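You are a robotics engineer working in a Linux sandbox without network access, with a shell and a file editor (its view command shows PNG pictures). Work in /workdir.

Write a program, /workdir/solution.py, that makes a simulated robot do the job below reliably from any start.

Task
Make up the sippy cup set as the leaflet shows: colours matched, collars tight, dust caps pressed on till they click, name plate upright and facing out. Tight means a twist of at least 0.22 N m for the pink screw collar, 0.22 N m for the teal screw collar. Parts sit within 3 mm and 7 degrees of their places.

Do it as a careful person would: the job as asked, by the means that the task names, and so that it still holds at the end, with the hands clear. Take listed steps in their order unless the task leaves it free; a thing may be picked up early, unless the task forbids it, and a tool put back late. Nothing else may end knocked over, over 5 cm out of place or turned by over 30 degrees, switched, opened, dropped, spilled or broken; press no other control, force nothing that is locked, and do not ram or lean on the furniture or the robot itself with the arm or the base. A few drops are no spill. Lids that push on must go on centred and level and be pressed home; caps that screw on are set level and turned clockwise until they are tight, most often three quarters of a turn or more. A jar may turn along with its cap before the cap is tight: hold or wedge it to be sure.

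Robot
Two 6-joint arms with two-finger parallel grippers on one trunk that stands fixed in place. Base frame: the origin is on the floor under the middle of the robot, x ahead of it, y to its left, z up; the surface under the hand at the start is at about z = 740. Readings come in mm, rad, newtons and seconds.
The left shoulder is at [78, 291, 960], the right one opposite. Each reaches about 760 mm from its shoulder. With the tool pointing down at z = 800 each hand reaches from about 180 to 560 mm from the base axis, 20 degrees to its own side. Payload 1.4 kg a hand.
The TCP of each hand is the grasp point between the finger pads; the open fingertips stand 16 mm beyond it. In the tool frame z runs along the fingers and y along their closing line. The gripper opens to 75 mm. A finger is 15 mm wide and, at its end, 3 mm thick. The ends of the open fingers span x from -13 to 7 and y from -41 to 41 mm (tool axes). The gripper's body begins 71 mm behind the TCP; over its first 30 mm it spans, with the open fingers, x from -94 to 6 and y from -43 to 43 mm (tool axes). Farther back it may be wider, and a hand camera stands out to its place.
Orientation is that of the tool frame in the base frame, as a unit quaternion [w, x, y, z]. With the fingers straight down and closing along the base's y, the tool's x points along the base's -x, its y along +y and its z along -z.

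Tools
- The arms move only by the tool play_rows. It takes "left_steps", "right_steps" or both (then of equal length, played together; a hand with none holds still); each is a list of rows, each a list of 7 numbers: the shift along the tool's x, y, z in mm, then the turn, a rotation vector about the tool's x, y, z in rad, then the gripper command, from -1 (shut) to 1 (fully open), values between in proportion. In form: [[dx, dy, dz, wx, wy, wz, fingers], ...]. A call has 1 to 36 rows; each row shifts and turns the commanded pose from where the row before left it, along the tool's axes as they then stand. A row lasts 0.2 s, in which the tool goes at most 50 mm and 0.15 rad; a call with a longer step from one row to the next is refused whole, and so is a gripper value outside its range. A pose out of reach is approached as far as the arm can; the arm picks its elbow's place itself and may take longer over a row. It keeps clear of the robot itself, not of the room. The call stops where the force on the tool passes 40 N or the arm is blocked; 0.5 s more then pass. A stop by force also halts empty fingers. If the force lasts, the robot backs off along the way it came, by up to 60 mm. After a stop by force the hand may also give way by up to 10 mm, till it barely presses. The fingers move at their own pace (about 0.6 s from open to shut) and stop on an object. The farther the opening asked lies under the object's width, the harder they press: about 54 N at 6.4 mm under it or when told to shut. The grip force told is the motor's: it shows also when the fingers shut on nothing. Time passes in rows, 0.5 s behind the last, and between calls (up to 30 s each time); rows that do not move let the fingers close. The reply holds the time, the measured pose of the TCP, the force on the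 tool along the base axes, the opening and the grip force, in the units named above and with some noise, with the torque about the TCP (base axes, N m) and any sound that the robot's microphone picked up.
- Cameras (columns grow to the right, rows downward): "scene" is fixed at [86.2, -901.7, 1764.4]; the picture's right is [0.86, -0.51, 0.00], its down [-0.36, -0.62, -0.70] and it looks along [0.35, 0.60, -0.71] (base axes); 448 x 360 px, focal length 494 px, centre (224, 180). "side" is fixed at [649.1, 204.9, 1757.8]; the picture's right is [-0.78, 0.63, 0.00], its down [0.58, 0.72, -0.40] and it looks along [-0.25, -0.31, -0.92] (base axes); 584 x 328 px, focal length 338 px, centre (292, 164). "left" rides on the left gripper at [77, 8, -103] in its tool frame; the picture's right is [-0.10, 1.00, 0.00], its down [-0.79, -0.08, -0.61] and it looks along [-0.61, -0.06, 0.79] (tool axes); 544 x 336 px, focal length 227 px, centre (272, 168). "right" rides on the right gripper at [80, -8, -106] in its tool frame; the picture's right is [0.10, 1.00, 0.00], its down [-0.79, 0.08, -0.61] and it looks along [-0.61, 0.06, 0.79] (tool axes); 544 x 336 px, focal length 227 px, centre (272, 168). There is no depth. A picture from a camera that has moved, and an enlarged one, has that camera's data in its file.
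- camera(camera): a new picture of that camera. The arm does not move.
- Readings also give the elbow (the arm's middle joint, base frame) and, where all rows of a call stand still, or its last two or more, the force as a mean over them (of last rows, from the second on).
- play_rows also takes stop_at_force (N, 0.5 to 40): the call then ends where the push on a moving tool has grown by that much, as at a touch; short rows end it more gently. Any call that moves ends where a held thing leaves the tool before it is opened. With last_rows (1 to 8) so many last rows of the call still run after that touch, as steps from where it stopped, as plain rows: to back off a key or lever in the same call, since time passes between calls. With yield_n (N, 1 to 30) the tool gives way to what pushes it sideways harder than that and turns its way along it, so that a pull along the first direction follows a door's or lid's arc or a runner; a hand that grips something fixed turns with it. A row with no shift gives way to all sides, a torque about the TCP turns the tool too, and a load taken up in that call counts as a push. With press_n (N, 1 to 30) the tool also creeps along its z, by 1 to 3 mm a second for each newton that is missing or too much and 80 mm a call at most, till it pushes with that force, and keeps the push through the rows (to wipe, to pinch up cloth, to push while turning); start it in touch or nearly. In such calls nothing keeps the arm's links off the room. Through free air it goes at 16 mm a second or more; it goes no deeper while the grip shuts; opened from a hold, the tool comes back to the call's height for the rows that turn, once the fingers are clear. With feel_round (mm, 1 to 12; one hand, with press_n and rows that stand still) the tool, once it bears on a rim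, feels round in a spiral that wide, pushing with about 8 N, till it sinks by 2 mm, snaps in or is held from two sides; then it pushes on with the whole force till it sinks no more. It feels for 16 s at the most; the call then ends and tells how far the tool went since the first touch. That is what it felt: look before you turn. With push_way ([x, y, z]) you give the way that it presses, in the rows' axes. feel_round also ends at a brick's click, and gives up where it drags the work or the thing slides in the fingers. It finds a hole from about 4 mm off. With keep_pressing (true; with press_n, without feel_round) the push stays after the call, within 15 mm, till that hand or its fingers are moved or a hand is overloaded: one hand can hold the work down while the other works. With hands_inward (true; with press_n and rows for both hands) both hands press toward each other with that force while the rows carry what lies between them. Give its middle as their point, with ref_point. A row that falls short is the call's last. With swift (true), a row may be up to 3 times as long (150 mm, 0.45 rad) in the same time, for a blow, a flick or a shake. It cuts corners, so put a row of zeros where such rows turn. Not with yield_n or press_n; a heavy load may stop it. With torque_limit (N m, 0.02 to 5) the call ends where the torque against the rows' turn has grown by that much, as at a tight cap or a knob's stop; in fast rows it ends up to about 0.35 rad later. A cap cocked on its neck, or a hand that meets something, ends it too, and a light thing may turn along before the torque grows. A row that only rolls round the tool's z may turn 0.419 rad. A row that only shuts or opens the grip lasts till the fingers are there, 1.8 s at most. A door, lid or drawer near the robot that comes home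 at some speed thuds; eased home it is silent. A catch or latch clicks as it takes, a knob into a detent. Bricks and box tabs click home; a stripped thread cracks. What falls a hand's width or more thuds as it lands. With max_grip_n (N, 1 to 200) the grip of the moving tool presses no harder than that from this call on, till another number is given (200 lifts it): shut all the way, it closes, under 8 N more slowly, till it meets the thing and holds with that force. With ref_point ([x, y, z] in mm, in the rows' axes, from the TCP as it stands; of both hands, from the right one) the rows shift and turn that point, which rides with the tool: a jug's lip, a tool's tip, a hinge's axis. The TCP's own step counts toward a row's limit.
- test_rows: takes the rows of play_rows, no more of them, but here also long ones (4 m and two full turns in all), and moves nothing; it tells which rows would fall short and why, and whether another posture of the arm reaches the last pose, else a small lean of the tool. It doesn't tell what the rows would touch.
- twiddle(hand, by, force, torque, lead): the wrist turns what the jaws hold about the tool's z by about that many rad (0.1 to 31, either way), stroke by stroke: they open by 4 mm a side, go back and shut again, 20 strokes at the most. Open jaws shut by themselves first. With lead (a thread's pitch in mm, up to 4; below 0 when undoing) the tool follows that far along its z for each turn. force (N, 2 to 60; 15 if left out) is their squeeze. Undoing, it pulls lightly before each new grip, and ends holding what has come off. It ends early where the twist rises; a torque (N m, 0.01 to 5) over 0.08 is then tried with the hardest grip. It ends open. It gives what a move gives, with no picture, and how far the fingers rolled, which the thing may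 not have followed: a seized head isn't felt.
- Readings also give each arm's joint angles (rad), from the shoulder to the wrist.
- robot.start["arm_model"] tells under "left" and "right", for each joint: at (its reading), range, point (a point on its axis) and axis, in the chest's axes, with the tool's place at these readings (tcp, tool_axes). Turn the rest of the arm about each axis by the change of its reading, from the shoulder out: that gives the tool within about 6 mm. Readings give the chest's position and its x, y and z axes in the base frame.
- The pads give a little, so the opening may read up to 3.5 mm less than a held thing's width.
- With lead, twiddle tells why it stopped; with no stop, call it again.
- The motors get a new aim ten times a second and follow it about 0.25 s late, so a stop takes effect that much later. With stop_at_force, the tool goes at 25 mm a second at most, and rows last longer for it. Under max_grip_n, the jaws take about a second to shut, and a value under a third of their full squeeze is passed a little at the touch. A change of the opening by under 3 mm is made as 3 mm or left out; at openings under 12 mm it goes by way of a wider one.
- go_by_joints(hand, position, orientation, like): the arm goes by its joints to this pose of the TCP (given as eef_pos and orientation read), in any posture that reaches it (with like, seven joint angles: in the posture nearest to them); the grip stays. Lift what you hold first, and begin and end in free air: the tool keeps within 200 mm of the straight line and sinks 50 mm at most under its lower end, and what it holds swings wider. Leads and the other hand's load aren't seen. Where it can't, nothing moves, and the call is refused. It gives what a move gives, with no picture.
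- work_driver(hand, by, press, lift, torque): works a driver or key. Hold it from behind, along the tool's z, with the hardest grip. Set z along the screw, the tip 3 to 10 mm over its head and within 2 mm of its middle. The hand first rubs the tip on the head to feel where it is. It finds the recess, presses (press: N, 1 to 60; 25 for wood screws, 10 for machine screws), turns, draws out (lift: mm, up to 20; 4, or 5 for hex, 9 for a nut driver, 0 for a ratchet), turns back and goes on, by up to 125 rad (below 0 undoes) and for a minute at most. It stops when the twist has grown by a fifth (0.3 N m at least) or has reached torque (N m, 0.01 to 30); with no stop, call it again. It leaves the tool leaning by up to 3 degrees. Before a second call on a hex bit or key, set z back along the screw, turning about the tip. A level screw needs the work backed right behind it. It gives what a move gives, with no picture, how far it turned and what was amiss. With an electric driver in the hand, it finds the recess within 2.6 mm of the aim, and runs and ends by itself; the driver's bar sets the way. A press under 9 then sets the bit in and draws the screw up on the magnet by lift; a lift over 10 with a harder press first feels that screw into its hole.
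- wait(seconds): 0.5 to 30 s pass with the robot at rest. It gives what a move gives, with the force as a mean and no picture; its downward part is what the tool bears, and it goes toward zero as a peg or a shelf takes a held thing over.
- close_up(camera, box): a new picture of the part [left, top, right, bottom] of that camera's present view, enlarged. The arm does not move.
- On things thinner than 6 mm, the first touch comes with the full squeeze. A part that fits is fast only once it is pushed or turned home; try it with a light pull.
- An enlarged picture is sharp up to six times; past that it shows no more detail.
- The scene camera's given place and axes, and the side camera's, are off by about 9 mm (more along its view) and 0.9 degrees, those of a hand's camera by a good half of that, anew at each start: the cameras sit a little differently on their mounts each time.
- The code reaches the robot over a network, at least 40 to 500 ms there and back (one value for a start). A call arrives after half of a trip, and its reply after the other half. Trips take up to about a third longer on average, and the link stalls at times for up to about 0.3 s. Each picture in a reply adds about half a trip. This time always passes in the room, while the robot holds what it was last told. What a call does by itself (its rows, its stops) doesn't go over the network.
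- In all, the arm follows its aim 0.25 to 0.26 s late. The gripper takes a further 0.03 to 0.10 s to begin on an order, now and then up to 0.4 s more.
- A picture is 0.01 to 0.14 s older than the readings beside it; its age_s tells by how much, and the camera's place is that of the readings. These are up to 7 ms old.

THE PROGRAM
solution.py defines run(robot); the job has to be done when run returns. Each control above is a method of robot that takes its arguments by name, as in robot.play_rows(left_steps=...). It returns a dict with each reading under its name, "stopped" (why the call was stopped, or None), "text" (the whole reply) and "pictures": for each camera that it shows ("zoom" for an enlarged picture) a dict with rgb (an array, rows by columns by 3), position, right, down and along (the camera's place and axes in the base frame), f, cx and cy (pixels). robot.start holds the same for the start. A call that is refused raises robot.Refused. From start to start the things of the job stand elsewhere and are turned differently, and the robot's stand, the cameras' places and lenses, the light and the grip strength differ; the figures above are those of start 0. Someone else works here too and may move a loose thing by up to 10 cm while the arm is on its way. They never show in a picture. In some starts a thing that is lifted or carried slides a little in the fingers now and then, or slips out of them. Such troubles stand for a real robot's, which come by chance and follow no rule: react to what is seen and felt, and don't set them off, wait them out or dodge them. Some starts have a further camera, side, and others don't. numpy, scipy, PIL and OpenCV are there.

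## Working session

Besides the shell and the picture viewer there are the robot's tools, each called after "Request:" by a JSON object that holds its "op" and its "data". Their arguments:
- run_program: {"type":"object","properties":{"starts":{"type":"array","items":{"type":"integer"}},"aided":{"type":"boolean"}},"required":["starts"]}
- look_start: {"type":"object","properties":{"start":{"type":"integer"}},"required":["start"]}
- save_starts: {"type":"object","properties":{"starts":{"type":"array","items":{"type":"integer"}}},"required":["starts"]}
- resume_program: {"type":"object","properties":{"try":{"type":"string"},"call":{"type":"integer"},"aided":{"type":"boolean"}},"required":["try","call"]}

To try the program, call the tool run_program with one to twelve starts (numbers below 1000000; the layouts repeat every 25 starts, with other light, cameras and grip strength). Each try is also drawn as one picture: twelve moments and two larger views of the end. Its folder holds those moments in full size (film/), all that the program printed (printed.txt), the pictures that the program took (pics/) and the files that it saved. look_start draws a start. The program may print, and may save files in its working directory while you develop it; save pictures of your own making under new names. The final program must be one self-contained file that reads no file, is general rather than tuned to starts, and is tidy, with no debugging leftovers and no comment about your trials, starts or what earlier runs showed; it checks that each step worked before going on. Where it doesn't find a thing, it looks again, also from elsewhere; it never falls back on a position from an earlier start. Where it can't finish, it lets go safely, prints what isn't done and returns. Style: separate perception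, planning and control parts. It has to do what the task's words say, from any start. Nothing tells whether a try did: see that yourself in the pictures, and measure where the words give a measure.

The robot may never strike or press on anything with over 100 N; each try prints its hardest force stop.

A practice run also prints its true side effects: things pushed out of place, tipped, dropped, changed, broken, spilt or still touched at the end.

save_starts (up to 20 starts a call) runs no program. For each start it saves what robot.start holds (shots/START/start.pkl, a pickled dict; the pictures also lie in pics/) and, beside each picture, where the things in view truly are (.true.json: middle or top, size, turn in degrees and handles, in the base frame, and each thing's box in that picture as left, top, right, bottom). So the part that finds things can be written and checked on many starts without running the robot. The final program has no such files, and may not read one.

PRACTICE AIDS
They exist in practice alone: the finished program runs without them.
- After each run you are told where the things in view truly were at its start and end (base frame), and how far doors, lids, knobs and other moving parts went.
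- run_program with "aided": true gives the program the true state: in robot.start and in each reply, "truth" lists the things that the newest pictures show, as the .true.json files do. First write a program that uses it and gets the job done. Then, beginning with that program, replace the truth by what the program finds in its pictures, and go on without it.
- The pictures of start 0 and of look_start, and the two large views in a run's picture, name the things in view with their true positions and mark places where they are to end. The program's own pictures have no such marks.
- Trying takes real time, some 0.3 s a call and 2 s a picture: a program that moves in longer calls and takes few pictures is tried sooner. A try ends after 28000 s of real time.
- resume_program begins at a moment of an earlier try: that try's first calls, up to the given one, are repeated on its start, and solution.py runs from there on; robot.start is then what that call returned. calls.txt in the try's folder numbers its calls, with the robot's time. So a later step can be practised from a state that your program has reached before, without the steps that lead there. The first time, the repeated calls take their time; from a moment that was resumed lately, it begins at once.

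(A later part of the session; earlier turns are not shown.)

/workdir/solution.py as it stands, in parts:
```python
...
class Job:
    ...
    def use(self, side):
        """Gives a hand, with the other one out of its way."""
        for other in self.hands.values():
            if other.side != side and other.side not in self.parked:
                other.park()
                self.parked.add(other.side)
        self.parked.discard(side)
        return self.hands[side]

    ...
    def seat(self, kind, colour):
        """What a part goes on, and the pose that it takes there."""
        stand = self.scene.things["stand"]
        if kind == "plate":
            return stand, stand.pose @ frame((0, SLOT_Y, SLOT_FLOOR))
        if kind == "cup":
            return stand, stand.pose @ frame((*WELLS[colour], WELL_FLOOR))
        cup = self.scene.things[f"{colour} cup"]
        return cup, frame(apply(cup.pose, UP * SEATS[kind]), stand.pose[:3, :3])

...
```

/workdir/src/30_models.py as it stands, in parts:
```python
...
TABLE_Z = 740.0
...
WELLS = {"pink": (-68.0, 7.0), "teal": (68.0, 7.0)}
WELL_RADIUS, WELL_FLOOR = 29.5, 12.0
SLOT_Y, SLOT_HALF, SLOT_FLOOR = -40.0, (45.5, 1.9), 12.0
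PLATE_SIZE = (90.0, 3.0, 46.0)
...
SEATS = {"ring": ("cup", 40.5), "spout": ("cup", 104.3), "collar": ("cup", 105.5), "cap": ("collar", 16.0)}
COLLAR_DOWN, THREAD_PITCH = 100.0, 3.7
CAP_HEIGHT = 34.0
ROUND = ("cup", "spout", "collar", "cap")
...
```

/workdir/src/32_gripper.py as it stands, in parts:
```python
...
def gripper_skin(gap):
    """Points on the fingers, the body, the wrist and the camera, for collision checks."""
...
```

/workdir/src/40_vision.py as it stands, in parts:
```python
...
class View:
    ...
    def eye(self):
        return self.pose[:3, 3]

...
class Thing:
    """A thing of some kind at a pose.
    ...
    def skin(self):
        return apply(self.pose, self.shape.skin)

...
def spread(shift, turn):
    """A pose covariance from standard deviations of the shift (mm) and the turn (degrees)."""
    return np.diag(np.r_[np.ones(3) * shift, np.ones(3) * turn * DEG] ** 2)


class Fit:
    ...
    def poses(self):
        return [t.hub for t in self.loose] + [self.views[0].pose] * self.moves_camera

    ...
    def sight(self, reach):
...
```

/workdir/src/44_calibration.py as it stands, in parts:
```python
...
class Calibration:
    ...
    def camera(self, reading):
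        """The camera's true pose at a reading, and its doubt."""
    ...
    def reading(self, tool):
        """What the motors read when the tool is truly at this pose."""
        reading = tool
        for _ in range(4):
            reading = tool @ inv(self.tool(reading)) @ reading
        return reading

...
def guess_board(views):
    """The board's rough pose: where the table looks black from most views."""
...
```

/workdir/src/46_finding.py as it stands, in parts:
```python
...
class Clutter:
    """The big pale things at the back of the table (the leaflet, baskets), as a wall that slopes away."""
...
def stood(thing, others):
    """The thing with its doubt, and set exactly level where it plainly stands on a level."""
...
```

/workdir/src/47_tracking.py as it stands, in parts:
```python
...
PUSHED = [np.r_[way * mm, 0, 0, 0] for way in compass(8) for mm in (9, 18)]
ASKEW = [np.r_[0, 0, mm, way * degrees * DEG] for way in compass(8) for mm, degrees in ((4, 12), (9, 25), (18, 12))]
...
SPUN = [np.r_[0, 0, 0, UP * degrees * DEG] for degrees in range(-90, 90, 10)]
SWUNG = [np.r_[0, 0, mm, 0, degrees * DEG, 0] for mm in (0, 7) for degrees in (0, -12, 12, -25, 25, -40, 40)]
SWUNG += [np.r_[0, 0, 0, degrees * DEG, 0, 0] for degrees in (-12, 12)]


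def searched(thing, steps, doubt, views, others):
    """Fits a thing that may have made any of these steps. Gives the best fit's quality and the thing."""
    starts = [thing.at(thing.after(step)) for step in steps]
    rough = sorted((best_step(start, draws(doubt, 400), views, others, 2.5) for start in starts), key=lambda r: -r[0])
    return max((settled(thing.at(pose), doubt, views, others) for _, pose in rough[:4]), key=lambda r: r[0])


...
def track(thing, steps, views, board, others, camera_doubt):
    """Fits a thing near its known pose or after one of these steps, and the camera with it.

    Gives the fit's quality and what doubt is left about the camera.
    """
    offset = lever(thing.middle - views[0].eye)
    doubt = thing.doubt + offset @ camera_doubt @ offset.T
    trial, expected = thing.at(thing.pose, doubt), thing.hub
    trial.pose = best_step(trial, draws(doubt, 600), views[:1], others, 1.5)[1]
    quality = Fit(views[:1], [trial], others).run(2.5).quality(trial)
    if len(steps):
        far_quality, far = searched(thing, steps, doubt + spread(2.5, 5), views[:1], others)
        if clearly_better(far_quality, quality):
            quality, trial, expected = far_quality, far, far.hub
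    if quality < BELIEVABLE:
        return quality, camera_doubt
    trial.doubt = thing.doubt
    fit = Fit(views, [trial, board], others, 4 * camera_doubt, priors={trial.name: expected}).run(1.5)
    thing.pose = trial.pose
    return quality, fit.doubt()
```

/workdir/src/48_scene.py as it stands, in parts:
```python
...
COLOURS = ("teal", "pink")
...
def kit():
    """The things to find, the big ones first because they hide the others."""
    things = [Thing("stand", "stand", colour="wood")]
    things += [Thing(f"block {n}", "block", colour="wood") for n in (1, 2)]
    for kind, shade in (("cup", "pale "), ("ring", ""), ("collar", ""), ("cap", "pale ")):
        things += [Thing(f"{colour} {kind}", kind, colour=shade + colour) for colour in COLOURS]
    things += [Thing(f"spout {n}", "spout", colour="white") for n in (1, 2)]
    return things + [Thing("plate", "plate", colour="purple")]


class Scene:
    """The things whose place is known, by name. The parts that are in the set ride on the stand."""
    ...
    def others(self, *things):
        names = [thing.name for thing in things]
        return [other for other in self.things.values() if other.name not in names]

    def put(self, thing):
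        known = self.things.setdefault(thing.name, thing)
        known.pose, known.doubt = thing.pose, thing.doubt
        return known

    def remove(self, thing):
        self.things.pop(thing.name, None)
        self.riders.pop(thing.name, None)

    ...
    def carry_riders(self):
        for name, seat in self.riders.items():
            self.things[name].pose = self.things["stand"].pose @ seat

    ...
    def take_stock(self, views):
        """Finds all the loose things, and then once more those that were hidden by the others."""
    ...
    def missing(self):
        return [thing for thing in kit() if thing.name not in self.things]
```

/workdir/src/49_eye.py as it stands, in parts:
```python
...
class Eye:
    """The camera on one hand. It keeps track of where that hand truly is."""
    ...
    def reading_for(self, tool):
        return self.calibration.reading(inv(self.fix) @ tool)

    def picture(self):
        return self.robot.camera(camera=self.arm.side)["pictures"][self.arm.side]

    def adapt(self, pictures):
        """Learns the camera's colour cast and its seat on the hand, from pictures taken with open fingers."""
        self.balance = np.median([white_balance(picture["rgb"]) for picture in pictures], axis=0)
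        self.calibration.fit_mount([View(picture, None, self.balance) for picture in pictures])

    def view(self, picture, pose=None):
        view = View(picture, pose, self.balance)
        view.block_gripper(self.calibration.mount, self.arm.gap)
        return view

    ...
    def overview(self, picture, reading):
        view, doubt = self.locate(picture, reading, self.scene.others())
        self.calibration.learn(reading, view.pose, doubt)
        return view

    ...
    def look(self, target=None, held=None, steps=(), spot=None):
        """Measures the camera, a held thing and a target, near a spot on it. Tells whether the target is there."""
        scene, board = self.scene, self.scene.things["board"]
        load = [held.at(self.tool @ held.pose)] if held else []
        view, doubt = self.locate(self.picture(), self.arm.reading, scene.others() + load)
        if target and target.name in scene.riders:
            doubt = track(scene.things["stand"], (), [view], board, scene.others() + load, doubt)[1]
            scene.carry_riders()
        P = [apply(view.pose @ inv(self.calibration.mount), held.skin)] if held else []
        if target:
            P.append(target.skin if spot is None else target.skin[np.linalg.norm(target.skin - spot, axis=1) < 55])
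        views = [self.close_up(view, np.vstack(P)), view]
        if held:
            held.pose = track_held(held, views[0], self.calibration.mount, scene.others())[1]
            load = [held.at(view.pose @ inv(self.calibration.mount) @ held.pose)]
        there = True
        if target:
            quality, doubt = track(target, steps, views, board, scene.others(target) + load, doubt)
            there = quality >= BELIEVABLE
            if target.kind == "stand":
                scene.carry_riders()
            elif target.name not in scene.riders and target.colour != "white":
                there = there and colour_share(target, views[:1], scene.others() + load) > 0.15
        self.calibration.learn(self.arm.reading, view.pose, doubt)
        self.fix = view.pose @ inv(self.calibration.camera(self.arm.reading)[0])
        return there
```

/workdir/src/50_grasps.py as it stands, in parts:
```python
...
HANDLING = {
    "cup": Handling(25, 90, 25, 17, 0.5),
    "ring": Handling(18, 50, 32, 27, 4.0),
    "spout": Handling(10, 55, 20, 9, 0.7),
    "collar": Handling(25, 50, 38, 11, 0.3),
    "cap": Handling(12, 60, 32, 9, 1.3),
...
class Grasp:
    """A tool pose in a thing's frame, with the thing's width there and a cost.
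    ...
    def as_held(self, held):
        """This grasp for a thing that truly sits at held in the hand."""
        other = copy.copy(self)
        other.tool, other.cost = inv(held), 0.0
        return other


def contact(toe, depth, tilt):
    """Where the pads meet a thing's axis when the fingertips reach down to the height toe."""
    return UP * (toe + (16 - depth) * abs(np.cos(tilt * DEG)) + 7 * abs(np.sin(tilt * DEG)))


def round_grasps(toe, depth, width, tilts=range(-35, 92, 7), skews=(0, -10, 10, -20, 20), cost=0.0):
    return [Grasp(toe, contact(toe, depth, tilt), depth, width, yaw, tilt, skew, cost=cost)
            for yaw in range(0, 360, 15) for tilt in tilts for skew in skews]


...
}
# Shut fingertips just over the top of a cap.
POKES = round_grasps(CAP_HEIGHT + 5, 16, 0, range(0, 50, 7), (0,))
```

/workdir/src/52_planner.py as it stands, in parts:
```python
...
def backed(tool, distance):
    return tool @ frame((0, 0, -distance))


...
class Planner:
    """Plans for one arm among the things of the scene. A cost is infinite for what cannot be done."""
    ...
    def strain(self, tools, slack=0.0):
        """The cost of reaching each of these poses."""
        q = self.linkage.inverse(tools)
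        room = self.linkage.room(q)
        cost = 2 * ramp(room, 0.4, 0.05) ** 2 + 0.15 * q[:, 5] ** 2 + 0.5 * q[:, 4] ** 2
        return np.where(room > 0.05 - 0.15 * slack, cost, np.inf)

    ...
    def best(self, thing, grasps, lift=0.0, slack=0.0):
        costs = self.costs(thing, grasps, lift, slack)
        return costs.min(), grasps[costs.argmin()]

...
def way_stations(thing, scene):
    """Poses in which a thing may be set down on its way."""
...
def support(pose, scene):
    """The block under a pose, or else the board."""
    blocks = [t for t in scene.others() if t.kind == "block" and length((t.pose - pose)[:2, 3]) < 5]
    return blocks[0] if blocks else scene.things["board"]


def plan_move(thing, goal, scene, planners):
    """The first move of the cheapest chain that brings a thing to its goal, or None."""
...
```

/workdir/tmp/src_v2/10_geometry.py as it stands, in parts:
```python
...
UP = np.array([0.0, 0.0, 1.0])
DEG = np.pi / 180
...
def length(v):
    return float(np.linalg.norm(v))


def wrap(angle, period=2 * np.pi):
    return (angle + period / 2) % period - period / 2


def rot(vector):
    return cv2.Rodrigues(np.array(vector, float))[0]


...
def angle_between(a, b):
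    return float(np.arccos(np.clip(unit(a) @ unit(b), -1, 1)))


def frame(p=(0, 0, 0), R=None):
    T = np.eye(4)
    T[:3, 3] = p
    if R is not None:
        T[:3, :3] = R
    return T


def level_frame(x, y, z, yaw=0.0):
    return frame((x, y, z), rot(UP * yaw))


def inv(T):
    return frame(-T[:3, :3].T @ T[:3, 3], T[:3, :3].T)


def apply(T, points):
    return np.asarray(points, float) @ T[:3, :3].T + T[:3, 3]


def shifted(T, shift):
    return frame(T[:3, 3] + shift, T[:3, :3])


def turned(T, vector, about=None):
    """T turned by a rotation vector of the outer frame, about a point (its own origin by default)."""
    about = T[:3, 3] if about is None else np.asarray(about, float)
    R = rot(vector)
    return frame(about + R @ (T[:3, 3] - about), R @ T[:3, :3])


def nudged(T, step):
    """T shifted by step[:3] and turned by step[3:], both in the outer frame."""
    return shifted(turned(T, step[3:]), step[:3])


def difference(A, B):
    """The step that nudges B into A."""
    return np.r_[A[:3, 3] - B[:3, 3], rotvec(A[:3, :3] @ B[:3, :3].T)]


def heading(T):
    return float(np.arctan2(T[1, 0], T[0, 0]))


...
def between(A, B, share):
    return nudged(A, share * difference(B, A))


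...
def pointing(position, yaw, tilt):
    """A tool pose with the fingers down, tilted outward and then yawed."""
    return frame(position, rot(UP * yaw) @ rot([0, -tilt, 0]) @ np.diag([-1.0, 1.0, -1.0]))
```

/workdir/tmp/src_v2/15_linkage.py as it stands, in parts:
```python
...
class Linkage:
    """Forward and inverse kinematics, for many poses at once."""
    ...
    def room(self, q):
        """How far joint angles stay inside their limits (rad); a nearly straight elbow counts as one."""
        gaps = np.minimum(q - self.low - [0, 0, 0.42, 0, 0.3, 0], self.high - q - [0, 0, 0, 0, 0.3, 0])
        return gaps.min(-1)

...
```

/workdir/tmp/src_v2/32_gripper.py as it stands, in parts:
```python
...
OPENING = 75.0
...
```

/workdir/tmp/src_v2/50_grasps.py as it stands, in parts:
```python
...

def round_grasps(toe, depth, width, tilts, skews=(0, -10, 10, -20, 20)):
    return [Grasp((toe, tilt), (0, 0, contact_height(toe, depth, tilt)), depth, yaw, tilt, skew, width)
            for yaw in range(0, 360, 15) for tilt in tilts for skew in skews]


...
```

```bash
cd /workdir && python3 - <<'EOF'
p='src/50_grasps.py';s=open(p).read()
a=s.index('# Shut fingertips just over')
s=s[:a]+'''# Shut fingers, with the lowest corner of their tips just over the top of a cap.
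POKES = [Grasp(None, contact(CAP_HEIGHT + 4, 16, tilt) + rot(UP * yaw * DEG) @ (5, 0, 0), 16, 0, yaw, tilt)
         for yaw in range(0, 360, 15) for tilt in range(7, 50, 7)]
'''
s=s.replace("skews=(0, -10, 10, -20, 20), cost=0.0):","skews=(0, -10, 10, -20, 20)):").replace("yaw, tilt, skew, cost=cost)\n            for yaw in range(0, 360, 15)","yaw, tilt, skew)\n            for yaw in range(0, 360, 15)")
open(p,'w').write(s)
p='src/47_tracking.py';s=open(p).read()
s=s.replace("    if len(steps):\n","    if steps and quality < PLAIN_FIT:\n")
s=s.replace('''def searched(''','''PLAIN_FIT = 0.55


def searched(''',1).replace("for degrees in (-12, 12)]\n\n\nPLAIN_FIT","for degrees in (-12, 12)]\n# A fit of this quality leaves no room for a clearly better one.\nPLAIN_FIT")
s+='''

def sits(thing, pose):
    """Whether a thing is at a pose, as nearly as a look can tell."""
    return length((thing.pose - pose)[:3, 3]) < 3.5 and angle_between(thing.pose[:3, 2], pose[:3, 2]) < 9 * DEG
'''
open(p,'w').write(s)
p='src/49_eye.py';s=open(p).read()
s=s.replace('track(scene.things["stand"], (), [view]','track(scene.things["stand"], PUSHED, [view]')
open(p,'w').write(s)
p='src/48_scene.py';s=open(p).read()
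s=s.replace('''    things += [Thing(f"spout {n}", "spout", colour="white") for n in (1, 2)]''','''    things += [Thing(f"{colour} spout", "spout", colour="white") for colour in COLOURS]''')
s=s.replace('"""The things to find, the big ones first because they hide the others."""','"""The things to find, the big ones first because they hide the others. A spout is named after its cup."""')
open(p,'w').write(s)
EOF
cat > src/70_arm.py <<'EOF'
# ======================================================================
# Control: one arm, moved by what its motors read.
# ======================================================================

class Arm:
    """Plays rows, and keeps track of the pose that the arm was last told to take and how far it sags from that."""

    MOST_ROWS = 36
    STIFFNESS = 2.3

    def __init__(self, robot, side):
        self.robot, self.side = robot, side
        chest = frame(robot.start["chest position"], np.transpose(robot.start["chest axes"]))
        self.linkage = Linkage(robot.start["arm_model"][side], chest)
        self.clicks = 0
        self.note(robot.start)
        self.aim, self.jaws = self.reading, 1.0
        self.sag, self.free_sag, self.steps = np.zeros(6), np.zeros(6), 0

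    def note(self, reply):
        w, x, y, z = reply[self.side + "_orientation"]
        self.reading = frame(reply[self.side + "_eef_pos"], Rotation.from_quat([x, y, z, w]).as_matrix())
        self.gap = reply[self.side + "_finger_gap"]
        self.force = np.array(reply[self.side + "_contact_force"])
        self.moment = np.array(reply[self.side + "_moment"])
        self.clicks += bool(re.search("heard:.*(snap|click)", reply["text"]))

    def rows_through(self, poses, pace):
        rows, at = [], self.aim
        for pose in poses:
            step = difference(pose, at)
            n = int(np.ceil(max(length(step[:3]) / pace, length(step[3:]) / 0.13, 1e-6)))
            for i in range(n):
                axes = between(at, pose, i / n)[:3, :3]
                rows.append([*(step[:3] @ axes / n), *(step[3:] @ axes / n)])
            at = pose
        return rows

    def play(self, poses=(), pace=35.0, rest=1, **options):
        """Goes through poses at pace mm a row, then stands for some rows. Tells why it stopped, if it did."""
        rows = self.rows_through(poses, pace) + [[0.0] * 6] * rest
        rows = [[float(v) for v in (*row, self.jaws)] for row in rows]
        for first in range(0, len(rows), self.MOST_ROWS):
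            reply = self.robot.play_rows(**{self.side + "_steps": rows[first:first + self.MOST_ROWS]}, **options)
            self.note(reply)
            if reply["stopped"]:
                self.aim = self.reading
                return reply["stopped"]
        self.aim = poses[-1] if len(poses) else self.aim
        return None

    def go(self, readings, **options):
        """Moves so that the motors read these poses in turn, allowing for how the arm sags and trails."""
        far = length(difference(readings[-1], self.reading)[:3]) > 8
        stopped = self.play([nudged(pose, self.sag) for pose in readings], **options)
        self.steps = 0 if far or stopped else self.steps + 1
        gain = (1.0, 0.7, 0.5, 0.35)[min(self.steps, 3)]
        self.sag = self.sag + gain * (difference(self.aim, self.reading) - self.sag)
        return stopped

    @contextlib.contextmanager
    def touching(self):
        """Keeps what the arm yields while it presses on something from counting as its sag afterwards."""
        self.free_sag = self.sag
        try:
            yield
        finally:
            self.sag, self.steps = self.free_sag, 0

    def bear(self, reading, force, **options):
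        """Goes to a pose at whatever height presses down with about this force. The wrist's yield turns with it."""
        turn = rot(UP * difference(reading, self.reading)[5])
        self.sag, self.steps = self.free_sag + ((self.sag - self.free_sag).reshape(2, 3) @ turn.T).ravel(), 0
        sink = np.clip((force - self.force[2]) / self.STIFFNESS, -4, 4)
        return self.go([shifted(reading, UP * (self.reading[2, 3] - sink - reading[2, 3]))], pace=5.0, **options)
EOF
cat > src/72_hand.py <<'EOF'
# ======================================================================
# Control: a hand, moved by where it truly is.
# ======================================================================

class Mishap(Exception):
    """A step did not go as planned; the job takes stock and tries again."""


class Hand:
    """An arm with its gripper and its camera.

    A held thing has its pose in the tool frame. A seat is a pose in the frame of an anchor, the thing it is on.
    """

    def __init__(self, robot, side, scene):
        self.side, self.sign, self.scene = side, 1 if side == "left" else -1, scene
        self.arm = Arm(robot, side)
        self.eye = Eye(robot, self.arm, scene)
        self.planner = Planner(self.arm.linkage, scene)
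        self.grasp = self.handling = self.held = self.source = None
        self.grip_gap, self.parked = 0.0, False

    @property
    def load(self):
        """The held thing as it lies in the room."""
        return self.held.at(self.eye.tool @ self.held.pose)

    def look(self, target=None, steps=(), spot=None):
        if not self.eye.look(target, self.held, steps, spot):
            raise Mishap(f"the {target.name} is not where it should be")

    def check(self, stopped):
        """Raises a mishap if a move that should have met nothing lost its load or was stopped."""
        if self.held and self.arm.gap < 0.6 * self.grip_gap:
            name, self.held = self.held.name, None
            raise Mishap(f"the {name} slipped out of the fingers")
        if stopped:
            raise Mishap(f"the {self.side} arm was stopped: {stopped}")

    # ---- moving

    def follow(self, tools, pace):
        self.check(self.arm.go([self.eye.reading_for(tool) for tool in tools], pace=pace))

    def glide(self, tool, within=1.0):
        """Goes straight to a pose and settles on it."""
        wanted = self.eye.reading_for(tool)
        for _ in range(7):
            miss = difference(wanted, self.arm.reading)
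            if length(miss[:3] * [1, 1, 0.7]) < within and length(miss[3:]) < max(within, 0.8) * DEG:
                return
            self.check(self.arm.go([wanted], pace=14.0))
        if length(difference(wanted, self.arm.reading)[:3]) > within + 5:
            raise Mishap(f"the {self.side} arm falls short")

    def travel(self, tool, within=2.0):
        """Goes to a pose through free air."""
        body = gripper_skin(round(self.arm.gap))
        path = self.planner.path(self.eye.tool, tool, np.vstack([body, self.held.skin[::3]]) if self.held else body)
        if path is None:
            raise Mishap(f"the {self.side} arm has no free way")
        self.eye.fix, self.parked = np.eye(4), False
        self.follow(path, 40.0)
        self.glide(tool, within)

    def park(self):
        if not self.parked:
            self.travel(pointing((230, self.sign * 430, 1000), self.sign * 0.5, 0), within=15)
            self.parked = True

    def open(self, gap=OPENING):
        self.held, jaws = None, 2 * gap / OPENING - 1
        if jaws != self.arm.jaws:
            self.arm.jaws = jaws
            self.check(self.arm.play(rest=2 if gap else 5))

    def inspect(self, thing, viewpoint, steps=()):
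        self.open()
        self.travel(viewpoint, within=6)
        self.look(thing, steps)

    # ---- taking

    def approach(self, thing, grasp):
        """Brings the fingers to a thing, making sure on the way of where it lies."""
        planned, self.handling = thing.pose @ grasp.tool, HANDLING[thing.kind]
        self.open(grasp.opening)
        self.travel(backed(planned, self.handling.stand_off), within=3)
        for distance in (14, 0):
            self.look(thing, () if thing.name in self.scene.riders else PUSHED)
            miss = difference(thing.pose @ grasp.tool, planned)
            if length(miss[:3]) > 10 or length(miss[3:]) > 12 * DEG:
                raise Mishap(f"the {thing.name} lies differently")
            self.grasp = grasp
            self.glide(backed(thing.pose @ grasp.tool, distance), within=1.5 if distance else 1.0)

    def grip(self, thing, grasp, force):
        self.approach(thing, grasp)
        self.arm.jaws = -1.0
        self.check(self.arm.play(rest=3, max_grip_n=force))
        self.grip_gap = self.arm.gap
        if not max(grasp.width - 5, 1) < self.grip_gap < grasp.width + 5:
            raise Mishap(f"the fingers missed the {thing.name}")

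    def withdraw(self):
        """Opens the fingers and backs them away from what they were at."""
        grasp, self.grasp = self.grasp, None
        if grasp:
            self.open(grasp.opening)
            self.glide(backed(self.eye.tool, self.handling.stand_off), within=3)

    def take(self, thing, grasp):
        """Grips a thing and lifts it."""
        self.grip(thing, grasp, HANDLING[thing.kind].squeeze)
        held = inv(self.eye.tool) @ thing.pose
        held = shifted(held, [0, (inv(grasp.tool) - held)[1] @ inv(held) @ np.r_[PAD_MIDDLE, 1], 0])
        swing = 0.7 if thing.kind == "plate" else 4
        self.held, self.source = thing.at(held, spread((1.5, 0.7, 1.5), (2.5, swing, 1.5))), thing.pose
        self.scene.remove(thing)
        self.glide(shifted(self.eye.tool, UP * self.handling.lift), within=3)
        self.look()

    # ---- setting down

    def best_hold(self, pose, spin=True):
        """The cost of setting the held thing down at a pose, and which of its like ways round is best for that."""
        kind = self.held.kind
        yaws = np.arange(0, 360, 360 if not spin or kind == "plate" else 5 if kind in ROUND else 180) * DEG
        holds = [self.grasp.as_held(self.held.pose @ level_frame(0, 0, 0, yaw)) for yaw in yaws]
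        thing = self.held.at(shifted(pose, UP * self.handling.drop))
        cost, hold = self.planner.best(thing, holds, self.handling.lift - self.handling.drop, slack=1.0)
        return cost, inv(hold.tool)

    def over(self, anchor, seat, height):
        """The tool pose that has the held thing at a height over a seat."""
        return shifted(anchor.pose @ seat, UP * height) @ inv(self.held.pose)

    def look_at_seat(self, anchor, seat):
        steps = () if anchor.name in self.scene.riders else PUSHED
        self.look(None if anchor.kind == "board" else anchor, steps, (anchor.pose @ seat)[:3, 3])

    def line_up(self, anchor, seat, height, within):
        """Brings the held thing to a height over its seat, by sight."""
        for _ in range(4):
            self.look_at_seat(anchor, seat)
            miss = difference(shifted(anchor.pose @ seat, UP * height), self.load.pose)
            if length(miss[:2]) < within and abs(miss[2]) < 2 and length(miss[3:5]) < 1.5 * DEG:
                return
            if length(miss[3:]) > 10 * DEG and np.isinf(self.best_hold(anchor.pose @ seat, spin=False)[0]):
                raise Mishap(f"the {self.held.name} has swung round in the fingers")
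            self.glide(self.over(anchor, seat, height), within=0.8 * within)

    def lower(self, anchor, seat, height, firmness=15.0):
        """Lowers the held thing over its seat in short steps, until it is borne up that firmly. Tells if it got down."""
        wanted, sag = self.eye.reading_for(self.over(anchor, seat, height)), self.arm.sag
        fall, free = self.arm.reading[2, 3] - wanted[2, 3], self.arm.force[2]
        for i, above in enumerate(np.linspace(fall, 0, int(abs(fall) / 3.2) + 2)[1:]):
            self.check(self.arm.go([shifted(wanted, UP * above)], pace=2.5))
            free = free if i else max(free, self.arm.force[2])
            if self.arm.force[2] > free + firmness:
                self.arm.sag = sag
                return False
        return True

    def drop_in(self, anchor, seat, firmness):
        self.line_up(anchor, seat, self.handling.entry, 2.0 if anchor.kind == "board" else 0.8)
        self.lower(anchor, seat, self.handling.drop, firmness)

    def slot_in(self, anchor, seat, firmness):
        """Feels one lower corner of the plate into its slot, slides it to the slot's end and lowers the other one."""
        end = np.sign(apply(inv(self.held.pose), CAMERA_AT)[0])

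        def cocked(degrees, inside, aside=0.0):
            swung = turned(np.eye(4), [0, end * degrees * DEG, 0], [end * PLATE_SIZE[0] / 2, 0, 0])
            return seat @ shifted(swung, [-end * inside, aside, 0])

        self.line_up(anchor, cocked(7, 4), self.handling.entry, 0.8)
        zigzag = [(cocked(7, 4, (-1) ** i * (1 + i / 4)), height) for i, height in enumerate(np.arange(15, 8, -0.6))]
        for stops in (zigzag + [(cocked(7, 4), 8)], [(cocked(7, -2.5), 8)], [(cocked(2, -2.5), 8)]):
            with self.arm.touching():
                self.follow([self.over(anchor, *stop) for stop in stops], 2.5)
        self.lower(anchor, cocked(0, -0.5), self.handling.drop, firmness)

    def set_down(self, anchor, seat):
        """Carries the held thing to a seat and lets go of it there. Gives the thing as it then lies."""
        cost, self.held.pose = self.best_hold(anchor.pose @ seat)
        if np.isinf(cost):
            raise Mishap(f"the {self.held.name} cannot be set down as it is held")
        self.travel(self.over(anchor, seat, self.handling.lift))
        self.line_up(anchor, seat, self.handling.lift, 1.5)
        self.lower(anchor, seat, self.handling.entry)
        for firmness in (7, 10, 13):
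            (self.slot_in if self.held.kind == "plate" else self.drop_in)(anchor, seat, firmness)
            self.look_at_seat(anchor, seat)
            if sits(self.load, shifted(anchor.pose @ seat, UP * self.handling.drop)):
                thing = self.scene.put(self.held.at(anchor.pose @ seat, spread(1.5, 3)))
                self.withdraw()
                return thing
            height = (self.load.pose - anchor.pose @ seat)[2, 3]
            self.glide(shifted(self.eye.tool, UP * max(self.handling.entry - height, 4)), within=2)
        self.glide(shifted(self.eye.tool, UP * (self.handling.lift - self.handling.entry)), within=2)
        raise Mishap(f"the {self.held.name} will not go home")

    def abandon(self):
        """Lowers the held thing until it meets something, and lets go."""
        self.arm.play([shifted(self.arm.aim, UP * (TABLE_Z - self.load.skin[:, 2].min()))], 5.0, stop_at_force=8)
        self.withdraw()
EOF
cat > src/74_skills.py <<'EOF'
# ======================================================================
# Control: screwing a collar down, turning a ring and pressing a cap on.
# ======================================================================

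TIGHT_TWIST = 0.22
STROKE = 150 * DEG
# The collar runs down under a light press. Under the hard one, the cup's foot takes more than the tight twist.
LIGHT_PRESS, HARD_PRESS, CAP_PRESS = 14.0, 31.0, 36.0


class Thread:
    """What has been felt while screwing one collar down. Twists count from that of free running."""

    RUN_IN, LONGEST_RUN = 120 * DEG, 620 * DEG

    def __init__(self):
        self.angle, self.running, self.twists = 0.0, [], []

    def note(self, step, twist):
        self.angle += step
        if self.angle <= self.RUN_IN:
            self.running.append(twist)
        else:
            self.twists.append(twist - np.median(self.running))

    @property
    def snug(self):
        return self.angle > self.LONGEST_RUN or max(self.twists, default=0) > 0.6 * TIGHT_TWIST

    @property
    def tight(self):
        twists = np.array(self.twists) / TIGHT_TWIST
        return np.sum(twists > 1.3) >= 2 or np.any(twists > 1.8)


def screw(hand, collar, grasp, angle, thread):
    """One clockwise stroke on a collar, pressing it down so that the cup stays. It ends early when it is tight."""
    hand.grip(collar, grasp, 45)
    arm, start, axis, turn = hand.arm, hand.eye.tool, collar.middle, 0.0

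    def tool():
        return shifted(turned(start, -UP * turn, axis), -UP * THREAD_PITCH * turn / (2 * np.pi) * (not thread.snug))

    with arm.touching():
        waited, stopped = 0, None
        while turn < angle and not (thread.tight or stopped):
            press, step = (HARD_PRESS, 4 * DEG) if thread.snug else (LIGHT_PRESS, 10 * DEG)
            waited = waited + 1 if arm.force[2] < press - 5 and waited < 5 else 0
            step = 0.0 if waited else min(step, angle - turn)
            turn += step
            stopped = arm.bear(hand.eye.reading_for(tool()), press, torque_limit=0.6)
            if step:
                thread.note(step, arm.moment[2] + np.cross((hand.eye.tool[:3, 3] - axis) / 1000, arm.force)[2])
    hand.follow([tool()], 5.0)
    hand.withdraw()


def swivel(hand, ring, grasp, angle):
    """Turns a ring on its cup."""
    hand.grip(ring, grasp, 10)
    angles = np.linspace(0, angle, int(abs(angle) / (8 * DEG)) + 2)[1:]
    tools = [turned(hand.eye.tool, UP * a, ring.middle) for a in angles]
    hand.follow(tools, 8.0)
    hand.glide(tools[-1])
    hand.withdraw()


def press_on(hand, cap, poke):
    """Presses a cap down with shut fingertips, ever harder, until it clicks."""
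    hand.approach(cap, poke)
    arm, clicks, over = hand.arm, hand.arm.clicks, hand.eye.tool
    with arm.touching():
        for _ in range(10):
            if arm.bear(hand.eye.reading_for(over), CAP_PRESS) or arm.clicks > clicks:
                break
        else:
            arm.go([shifted(arm.reading, -6 * UP)], pace=6.0)
    hand.follow([over], 8.0)
    hand.withdraw()
EOF
cat > src/80_job.py <<'EOF'
# ======================================================================
# The job.
# ======================================================================

# Where each hand looks from: x, y to its own side, z, yaw to its own side and outward tilt in degrees.
LOOKOUTS = [(305, 250, 980, 0, 0), (305, 430, 980, 10, 0), (440, 420, 975, 5, 25),
            (440, 250, 975, 0, 25), (430, 70, 975, -10, 25), (305, 70, 980, -10, 3)]
MOST_MOVES, MOST_MISHAPS = 24, 5


class Job:
    """Each step is a method that makes one move toward its end and tells whether that is reached."""

    def __init__(self, robot):
        self.scene = Scene()
        self.hands = {side: Hand(robot, side, self.scene) for side in ("left", "right")}
        self.planners = {side: hand.planner for side, hand in self.hands.items()}
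        self.threads, self.clicks, self.presses = {}, {}, collections.Counter()

    def use(self, side):
        """Gives a hand, with the other one out of its way."""
        for hand in self.hands.values():
            if hand.side != side:
                hand.park()
        return self.hands[side]

    def choose(self, plan, what):
        """The hand for which a planning function gives the least cost, and what it planned."""
        plans = {side: plan(planner) for side, planner in self.planners.items()}
        side = min(plans, key=lambda s: plans[s][0] + 2 * self.hands[s].parked)
        if np.isinf(plans[side][0]):
            raise Mishap(f"no hand can {what}")
        return self.use(side), plans[side][1]

    # ---- taking stock

    def shoot(self, hand, swerve=0):
        """Pictures of a hand's side of the table, each with the arm's reading."""
        hand.open()
        shots = []
        for x, y, z, yaw, tilt in LOOKOUTS:
            tool = pointing((x, hand.sign * y - 1.5 * swerve, z), (hand.sign * yaw + swerve) * DEG, tilt * DEG)
            if np.isfinite(hand.planner.strain(tool[None], slack=1.0)[0]):
                hand.travel(tool, within=25)
                shots.append((hand.eye.picture(), hand.arm.reading))
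        return shots

    def overviews(self, swerve):
        return [hand.eye.overview(*shot) for hand in map(self.use, self.hands) for shot in self.shoot(hand, swerve)]

    def first_views(self):
        """Looks the table over with both hands, and learns the cameras, the board's place and the clutter."""
        shots = []
        for hand in map(self.use, self.hands):
            own = self.shoot(hand)
            hand.eye.adapt([picture for picture, _ in own])
            shots += [(hand.eye, picture, reading) for picture, reading in own]
        board = self.scene.put(Thing("board", "board", guess_board([eye.view(picture) for eye, picture, _ in shots])))
        shots.sort(key=lambda shot: length(shot[2][:3, 3] - board.middle * [0, 1, 1]))
        views = [eye.overview(picture, reading) for eye, picture, reading in shots]
        self.scene.clutter = Clutter(views)
        return views

    def survey(self):
        """Finds all the loose things. Where a part is missing, it looks from other sides as well."""
        views = self.overviews(0) if "board" in self.scene.things else self.first_views()
        self.scene.take_stock(views)
        for swerve in (35, -35):
            if any(thing.kind != "block" for thing in self.scene.missing()):
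                views += self.overviews(swerve)
                self.scene.take_stock(views)

    def part(self, name):
        if name not in self.scene.things:
            raise Mishap(f"the {name} is not to be seen")
        return self.scene.things[name]

    def inspect(self, thing, steps=(), axis=None):
        hand, viewpoint = self.choose(lambda planner: planner.viewpoint(thing, axis), f"look at the {thing.name}")
        hand.inspect(thing, viewpoint, steps)

    # ---- steps

    def seat(self, kind, colour):
        """What a part goes on, and its pose in the frame of that."""
        self.scene.carry_riders()
        if kind == "plate":
            return self.part("stand"), frame((0, SLOT_Y, SLOT_FLOOR))
        if kind == "cup":
            return self.part("stand"), frame((*WELLS[colour], WELL_FLOOR))
        anchor, height = SEATS[kind]
        return self.part(f"{colour} {anchor}"), frame(UP * height)

    def place(self, kind, colour):
        """Brings a part to its seat, by way of other places and the other hand if need be."""
        thing = self.part(f"{colour} {kind}".strip())
        if thing.name in self.scene.riders:
            return True
        anchor, seat = self.seat(kind, colour)
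        if not sits(thing, anchor.pose @ seat):
            move = plan_move(thing, anchor.pose @ seat, self.scene, self.planners)
            if move is None:
                raise Mishap(f"no hand can bring the {thing.name} to its place")
            hand = self.use(move.side)
            hand.take(thing, move.grasp)
            if not move.final:
                self.put_by(hand, move.pose)
                return False
            thing = hand.set_down(anchor, seat)
            if kind != "plate" and hand.eye.look(thing, steps=ASKEW) and sits(thing, anchor.pose @ seat):
                return self.mount(thing, colour)
        self.inspect(thing, ASKEW, thing.pose[:3, 1] if kind == "plate" else None)
        return sits(thing, anchor.pose @ seat) and self.mount(thing, colour)

    def mount(self, thing, colour):
        anchor, seat = self.seat(thing.kind, colour)
        self.scene.mount(thing, anchor.pose @ seat)
        return True

    def put_by(self, hand, pose):
        anchor = support(pose, self.scene)
        thing = hand.set_down(anchor, inv(anchor.pose) @ pose)
        hand.look(thing, ASKEW)
        self.scene.put(stood(thing, self.scene.others(thing)))

    def screw_on(self, colour):
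        name = f"{colour} collar"
        if name not in self.scene.riders:
            self.threads[colour] = Thread()
        if not self.place("collar", colour):
            return False
        collar, cup, thread = self.part(name), self.part(f"{colour} cup"), self.threads[colour]
        hand, (grasp, angle) = self.choose(lambda planner: planner.turn(collar, -STROKE), f"turn the {name}")
        screw(hand, collar, grasp, -angle, thread)
        hand.look(collar)
        height = (collar.pose - cup.pose)[2, 3]
        self.scene.mount(collar, shifted(cup.pose, UP * height))
        if thread.tight and height > COLLAR_DOWN + 3:
            thread.twists.clear()
        return thread.tight

    def square_ring(self, colour):
        """Turns a ring until its handles run along the stand."""
        ring = self.part(f"{colour} ring")
        self.inspect(ring, SPUN)
        angle = wrap(heading(self.part("stand").pose) - heading(ring.pose), np.pi)
        cup, seat = self.seat("ring", colour)
        self.scene.mount(ring, turned(cup.pose @ seat, -UP * angle))
        if abs(angle) < 3 * DEG:
            return True
        hand, (grasp, angle) = self.choose(lambda planner: planner.turn(ring, angle), f"turn the {ring.name}")
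        swivel(hand, ring, grasp, angle)
        self.scene.mount(ring, turned(ring.pose, UP * angle))
        return False

    def cap_on(self, colour):
        name = f"{colour} cap"
        self.clicks.setdefault(colour, self.clicks_heard())
        if not self.place("cap", colour):
            return False
        cap = self.part(name)
        if self.clicks_heard() == self.clicks[colour]:
            hand, poke = self.choose(lambda planner: planner.best(cap, POKES), f"press the {name}")
            press_on(hand, cap, poke)
        return self.clicks_heard() > self.clicks[colour]

    def clicks_heard(self):
        return sum(hand.arm.clicks for hand in self.hands.values())

    # ---- carrying the steps out

    def free_hands(self):
        """Sets down whatever is held and backs both hands off."""
        for hand in self.hands.values():
            if hand.held:
                stations = sorted(way_stations(hand.load, self.scene), key=lambda pose: hand.best_hold(pose)[0])
                for pose in stations[:2] + [hand.source]:
                    with contextlib.suppress(Mishap):
                        if hand.held:
                            self.put_by(hand, pose)
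            with contextlib.suppress(Mishap):
                if hand.held:
                    hand.abandon()
                hand.withdraw()

    def achieve(self, step, *args):
        """Repeats a step until it is done, taking stock after each mishap. Tells whether it got done."""
        mishaps, unsure = 0, "board" not in self.scene.things
        for _ in range(MOST_MOVES):
            try:
                if unsure:
                    self.survey()
                unsure = False
                if step(*args):
                    return True
            except Mishap as mishap:
                print(f"Taking stock: {mishap}.")
                self.free_hands()
                mishaps, unsure = mishaps + 1, True
                if mishaps == MOST_MISHAPS:
                    break
        return False

    def make_up(self):
        """Does the leaflet's steps in their order. Gives those that are not done."""
        stages = [("put the {} cup into its well", functools.partial(self.place, "cup"), COLOURS),
                  ("put on the {} handle ring", functools.partial(self.place, "ring"), COLOURS),
                  ("put a spout on the {} cup", functools.partial(self.place, "spout"), COLOURS),
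                  ("screw the {} collar tight", self.screw_on, COLOURS),
                  ("turn the {} handles along the stand", self.square_ring, COLOURS),
                  ("put the name plate into its slot", functools.partial(self.place, "plate"), [""]),
                  ("press on the {} dust cap", self.cap_on, COLOURS),
                  ("leave the {} handles along the stand", self.square_ring, COLOURS)]
        undone, stuck = [], set()
        for words, step, colours in stages:
            for colour in colours:
                if colour in stuck or not self.achieve(step, colour):
                    undone.append(words.format(colour))
                    if step != self.square_ring:
                        stuck.add(colour)
        return undone

    def clear_off(self):
        self.free_hands()
        for hand in self.hands.values():
            with contextlib.suppress(Mishap):
                hand.park()
EOF
cat > src/90_run.py <<'EOF'
def run(robot):
    job = Job(robot)
    try:
        undone = job.make_up()
    finally:
        job.clear_off()
    print("Not done: " + "; ".join(undone) + "." if undone else "The sippy cup set is made up.")
EOF
```

```text
(no output)
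```

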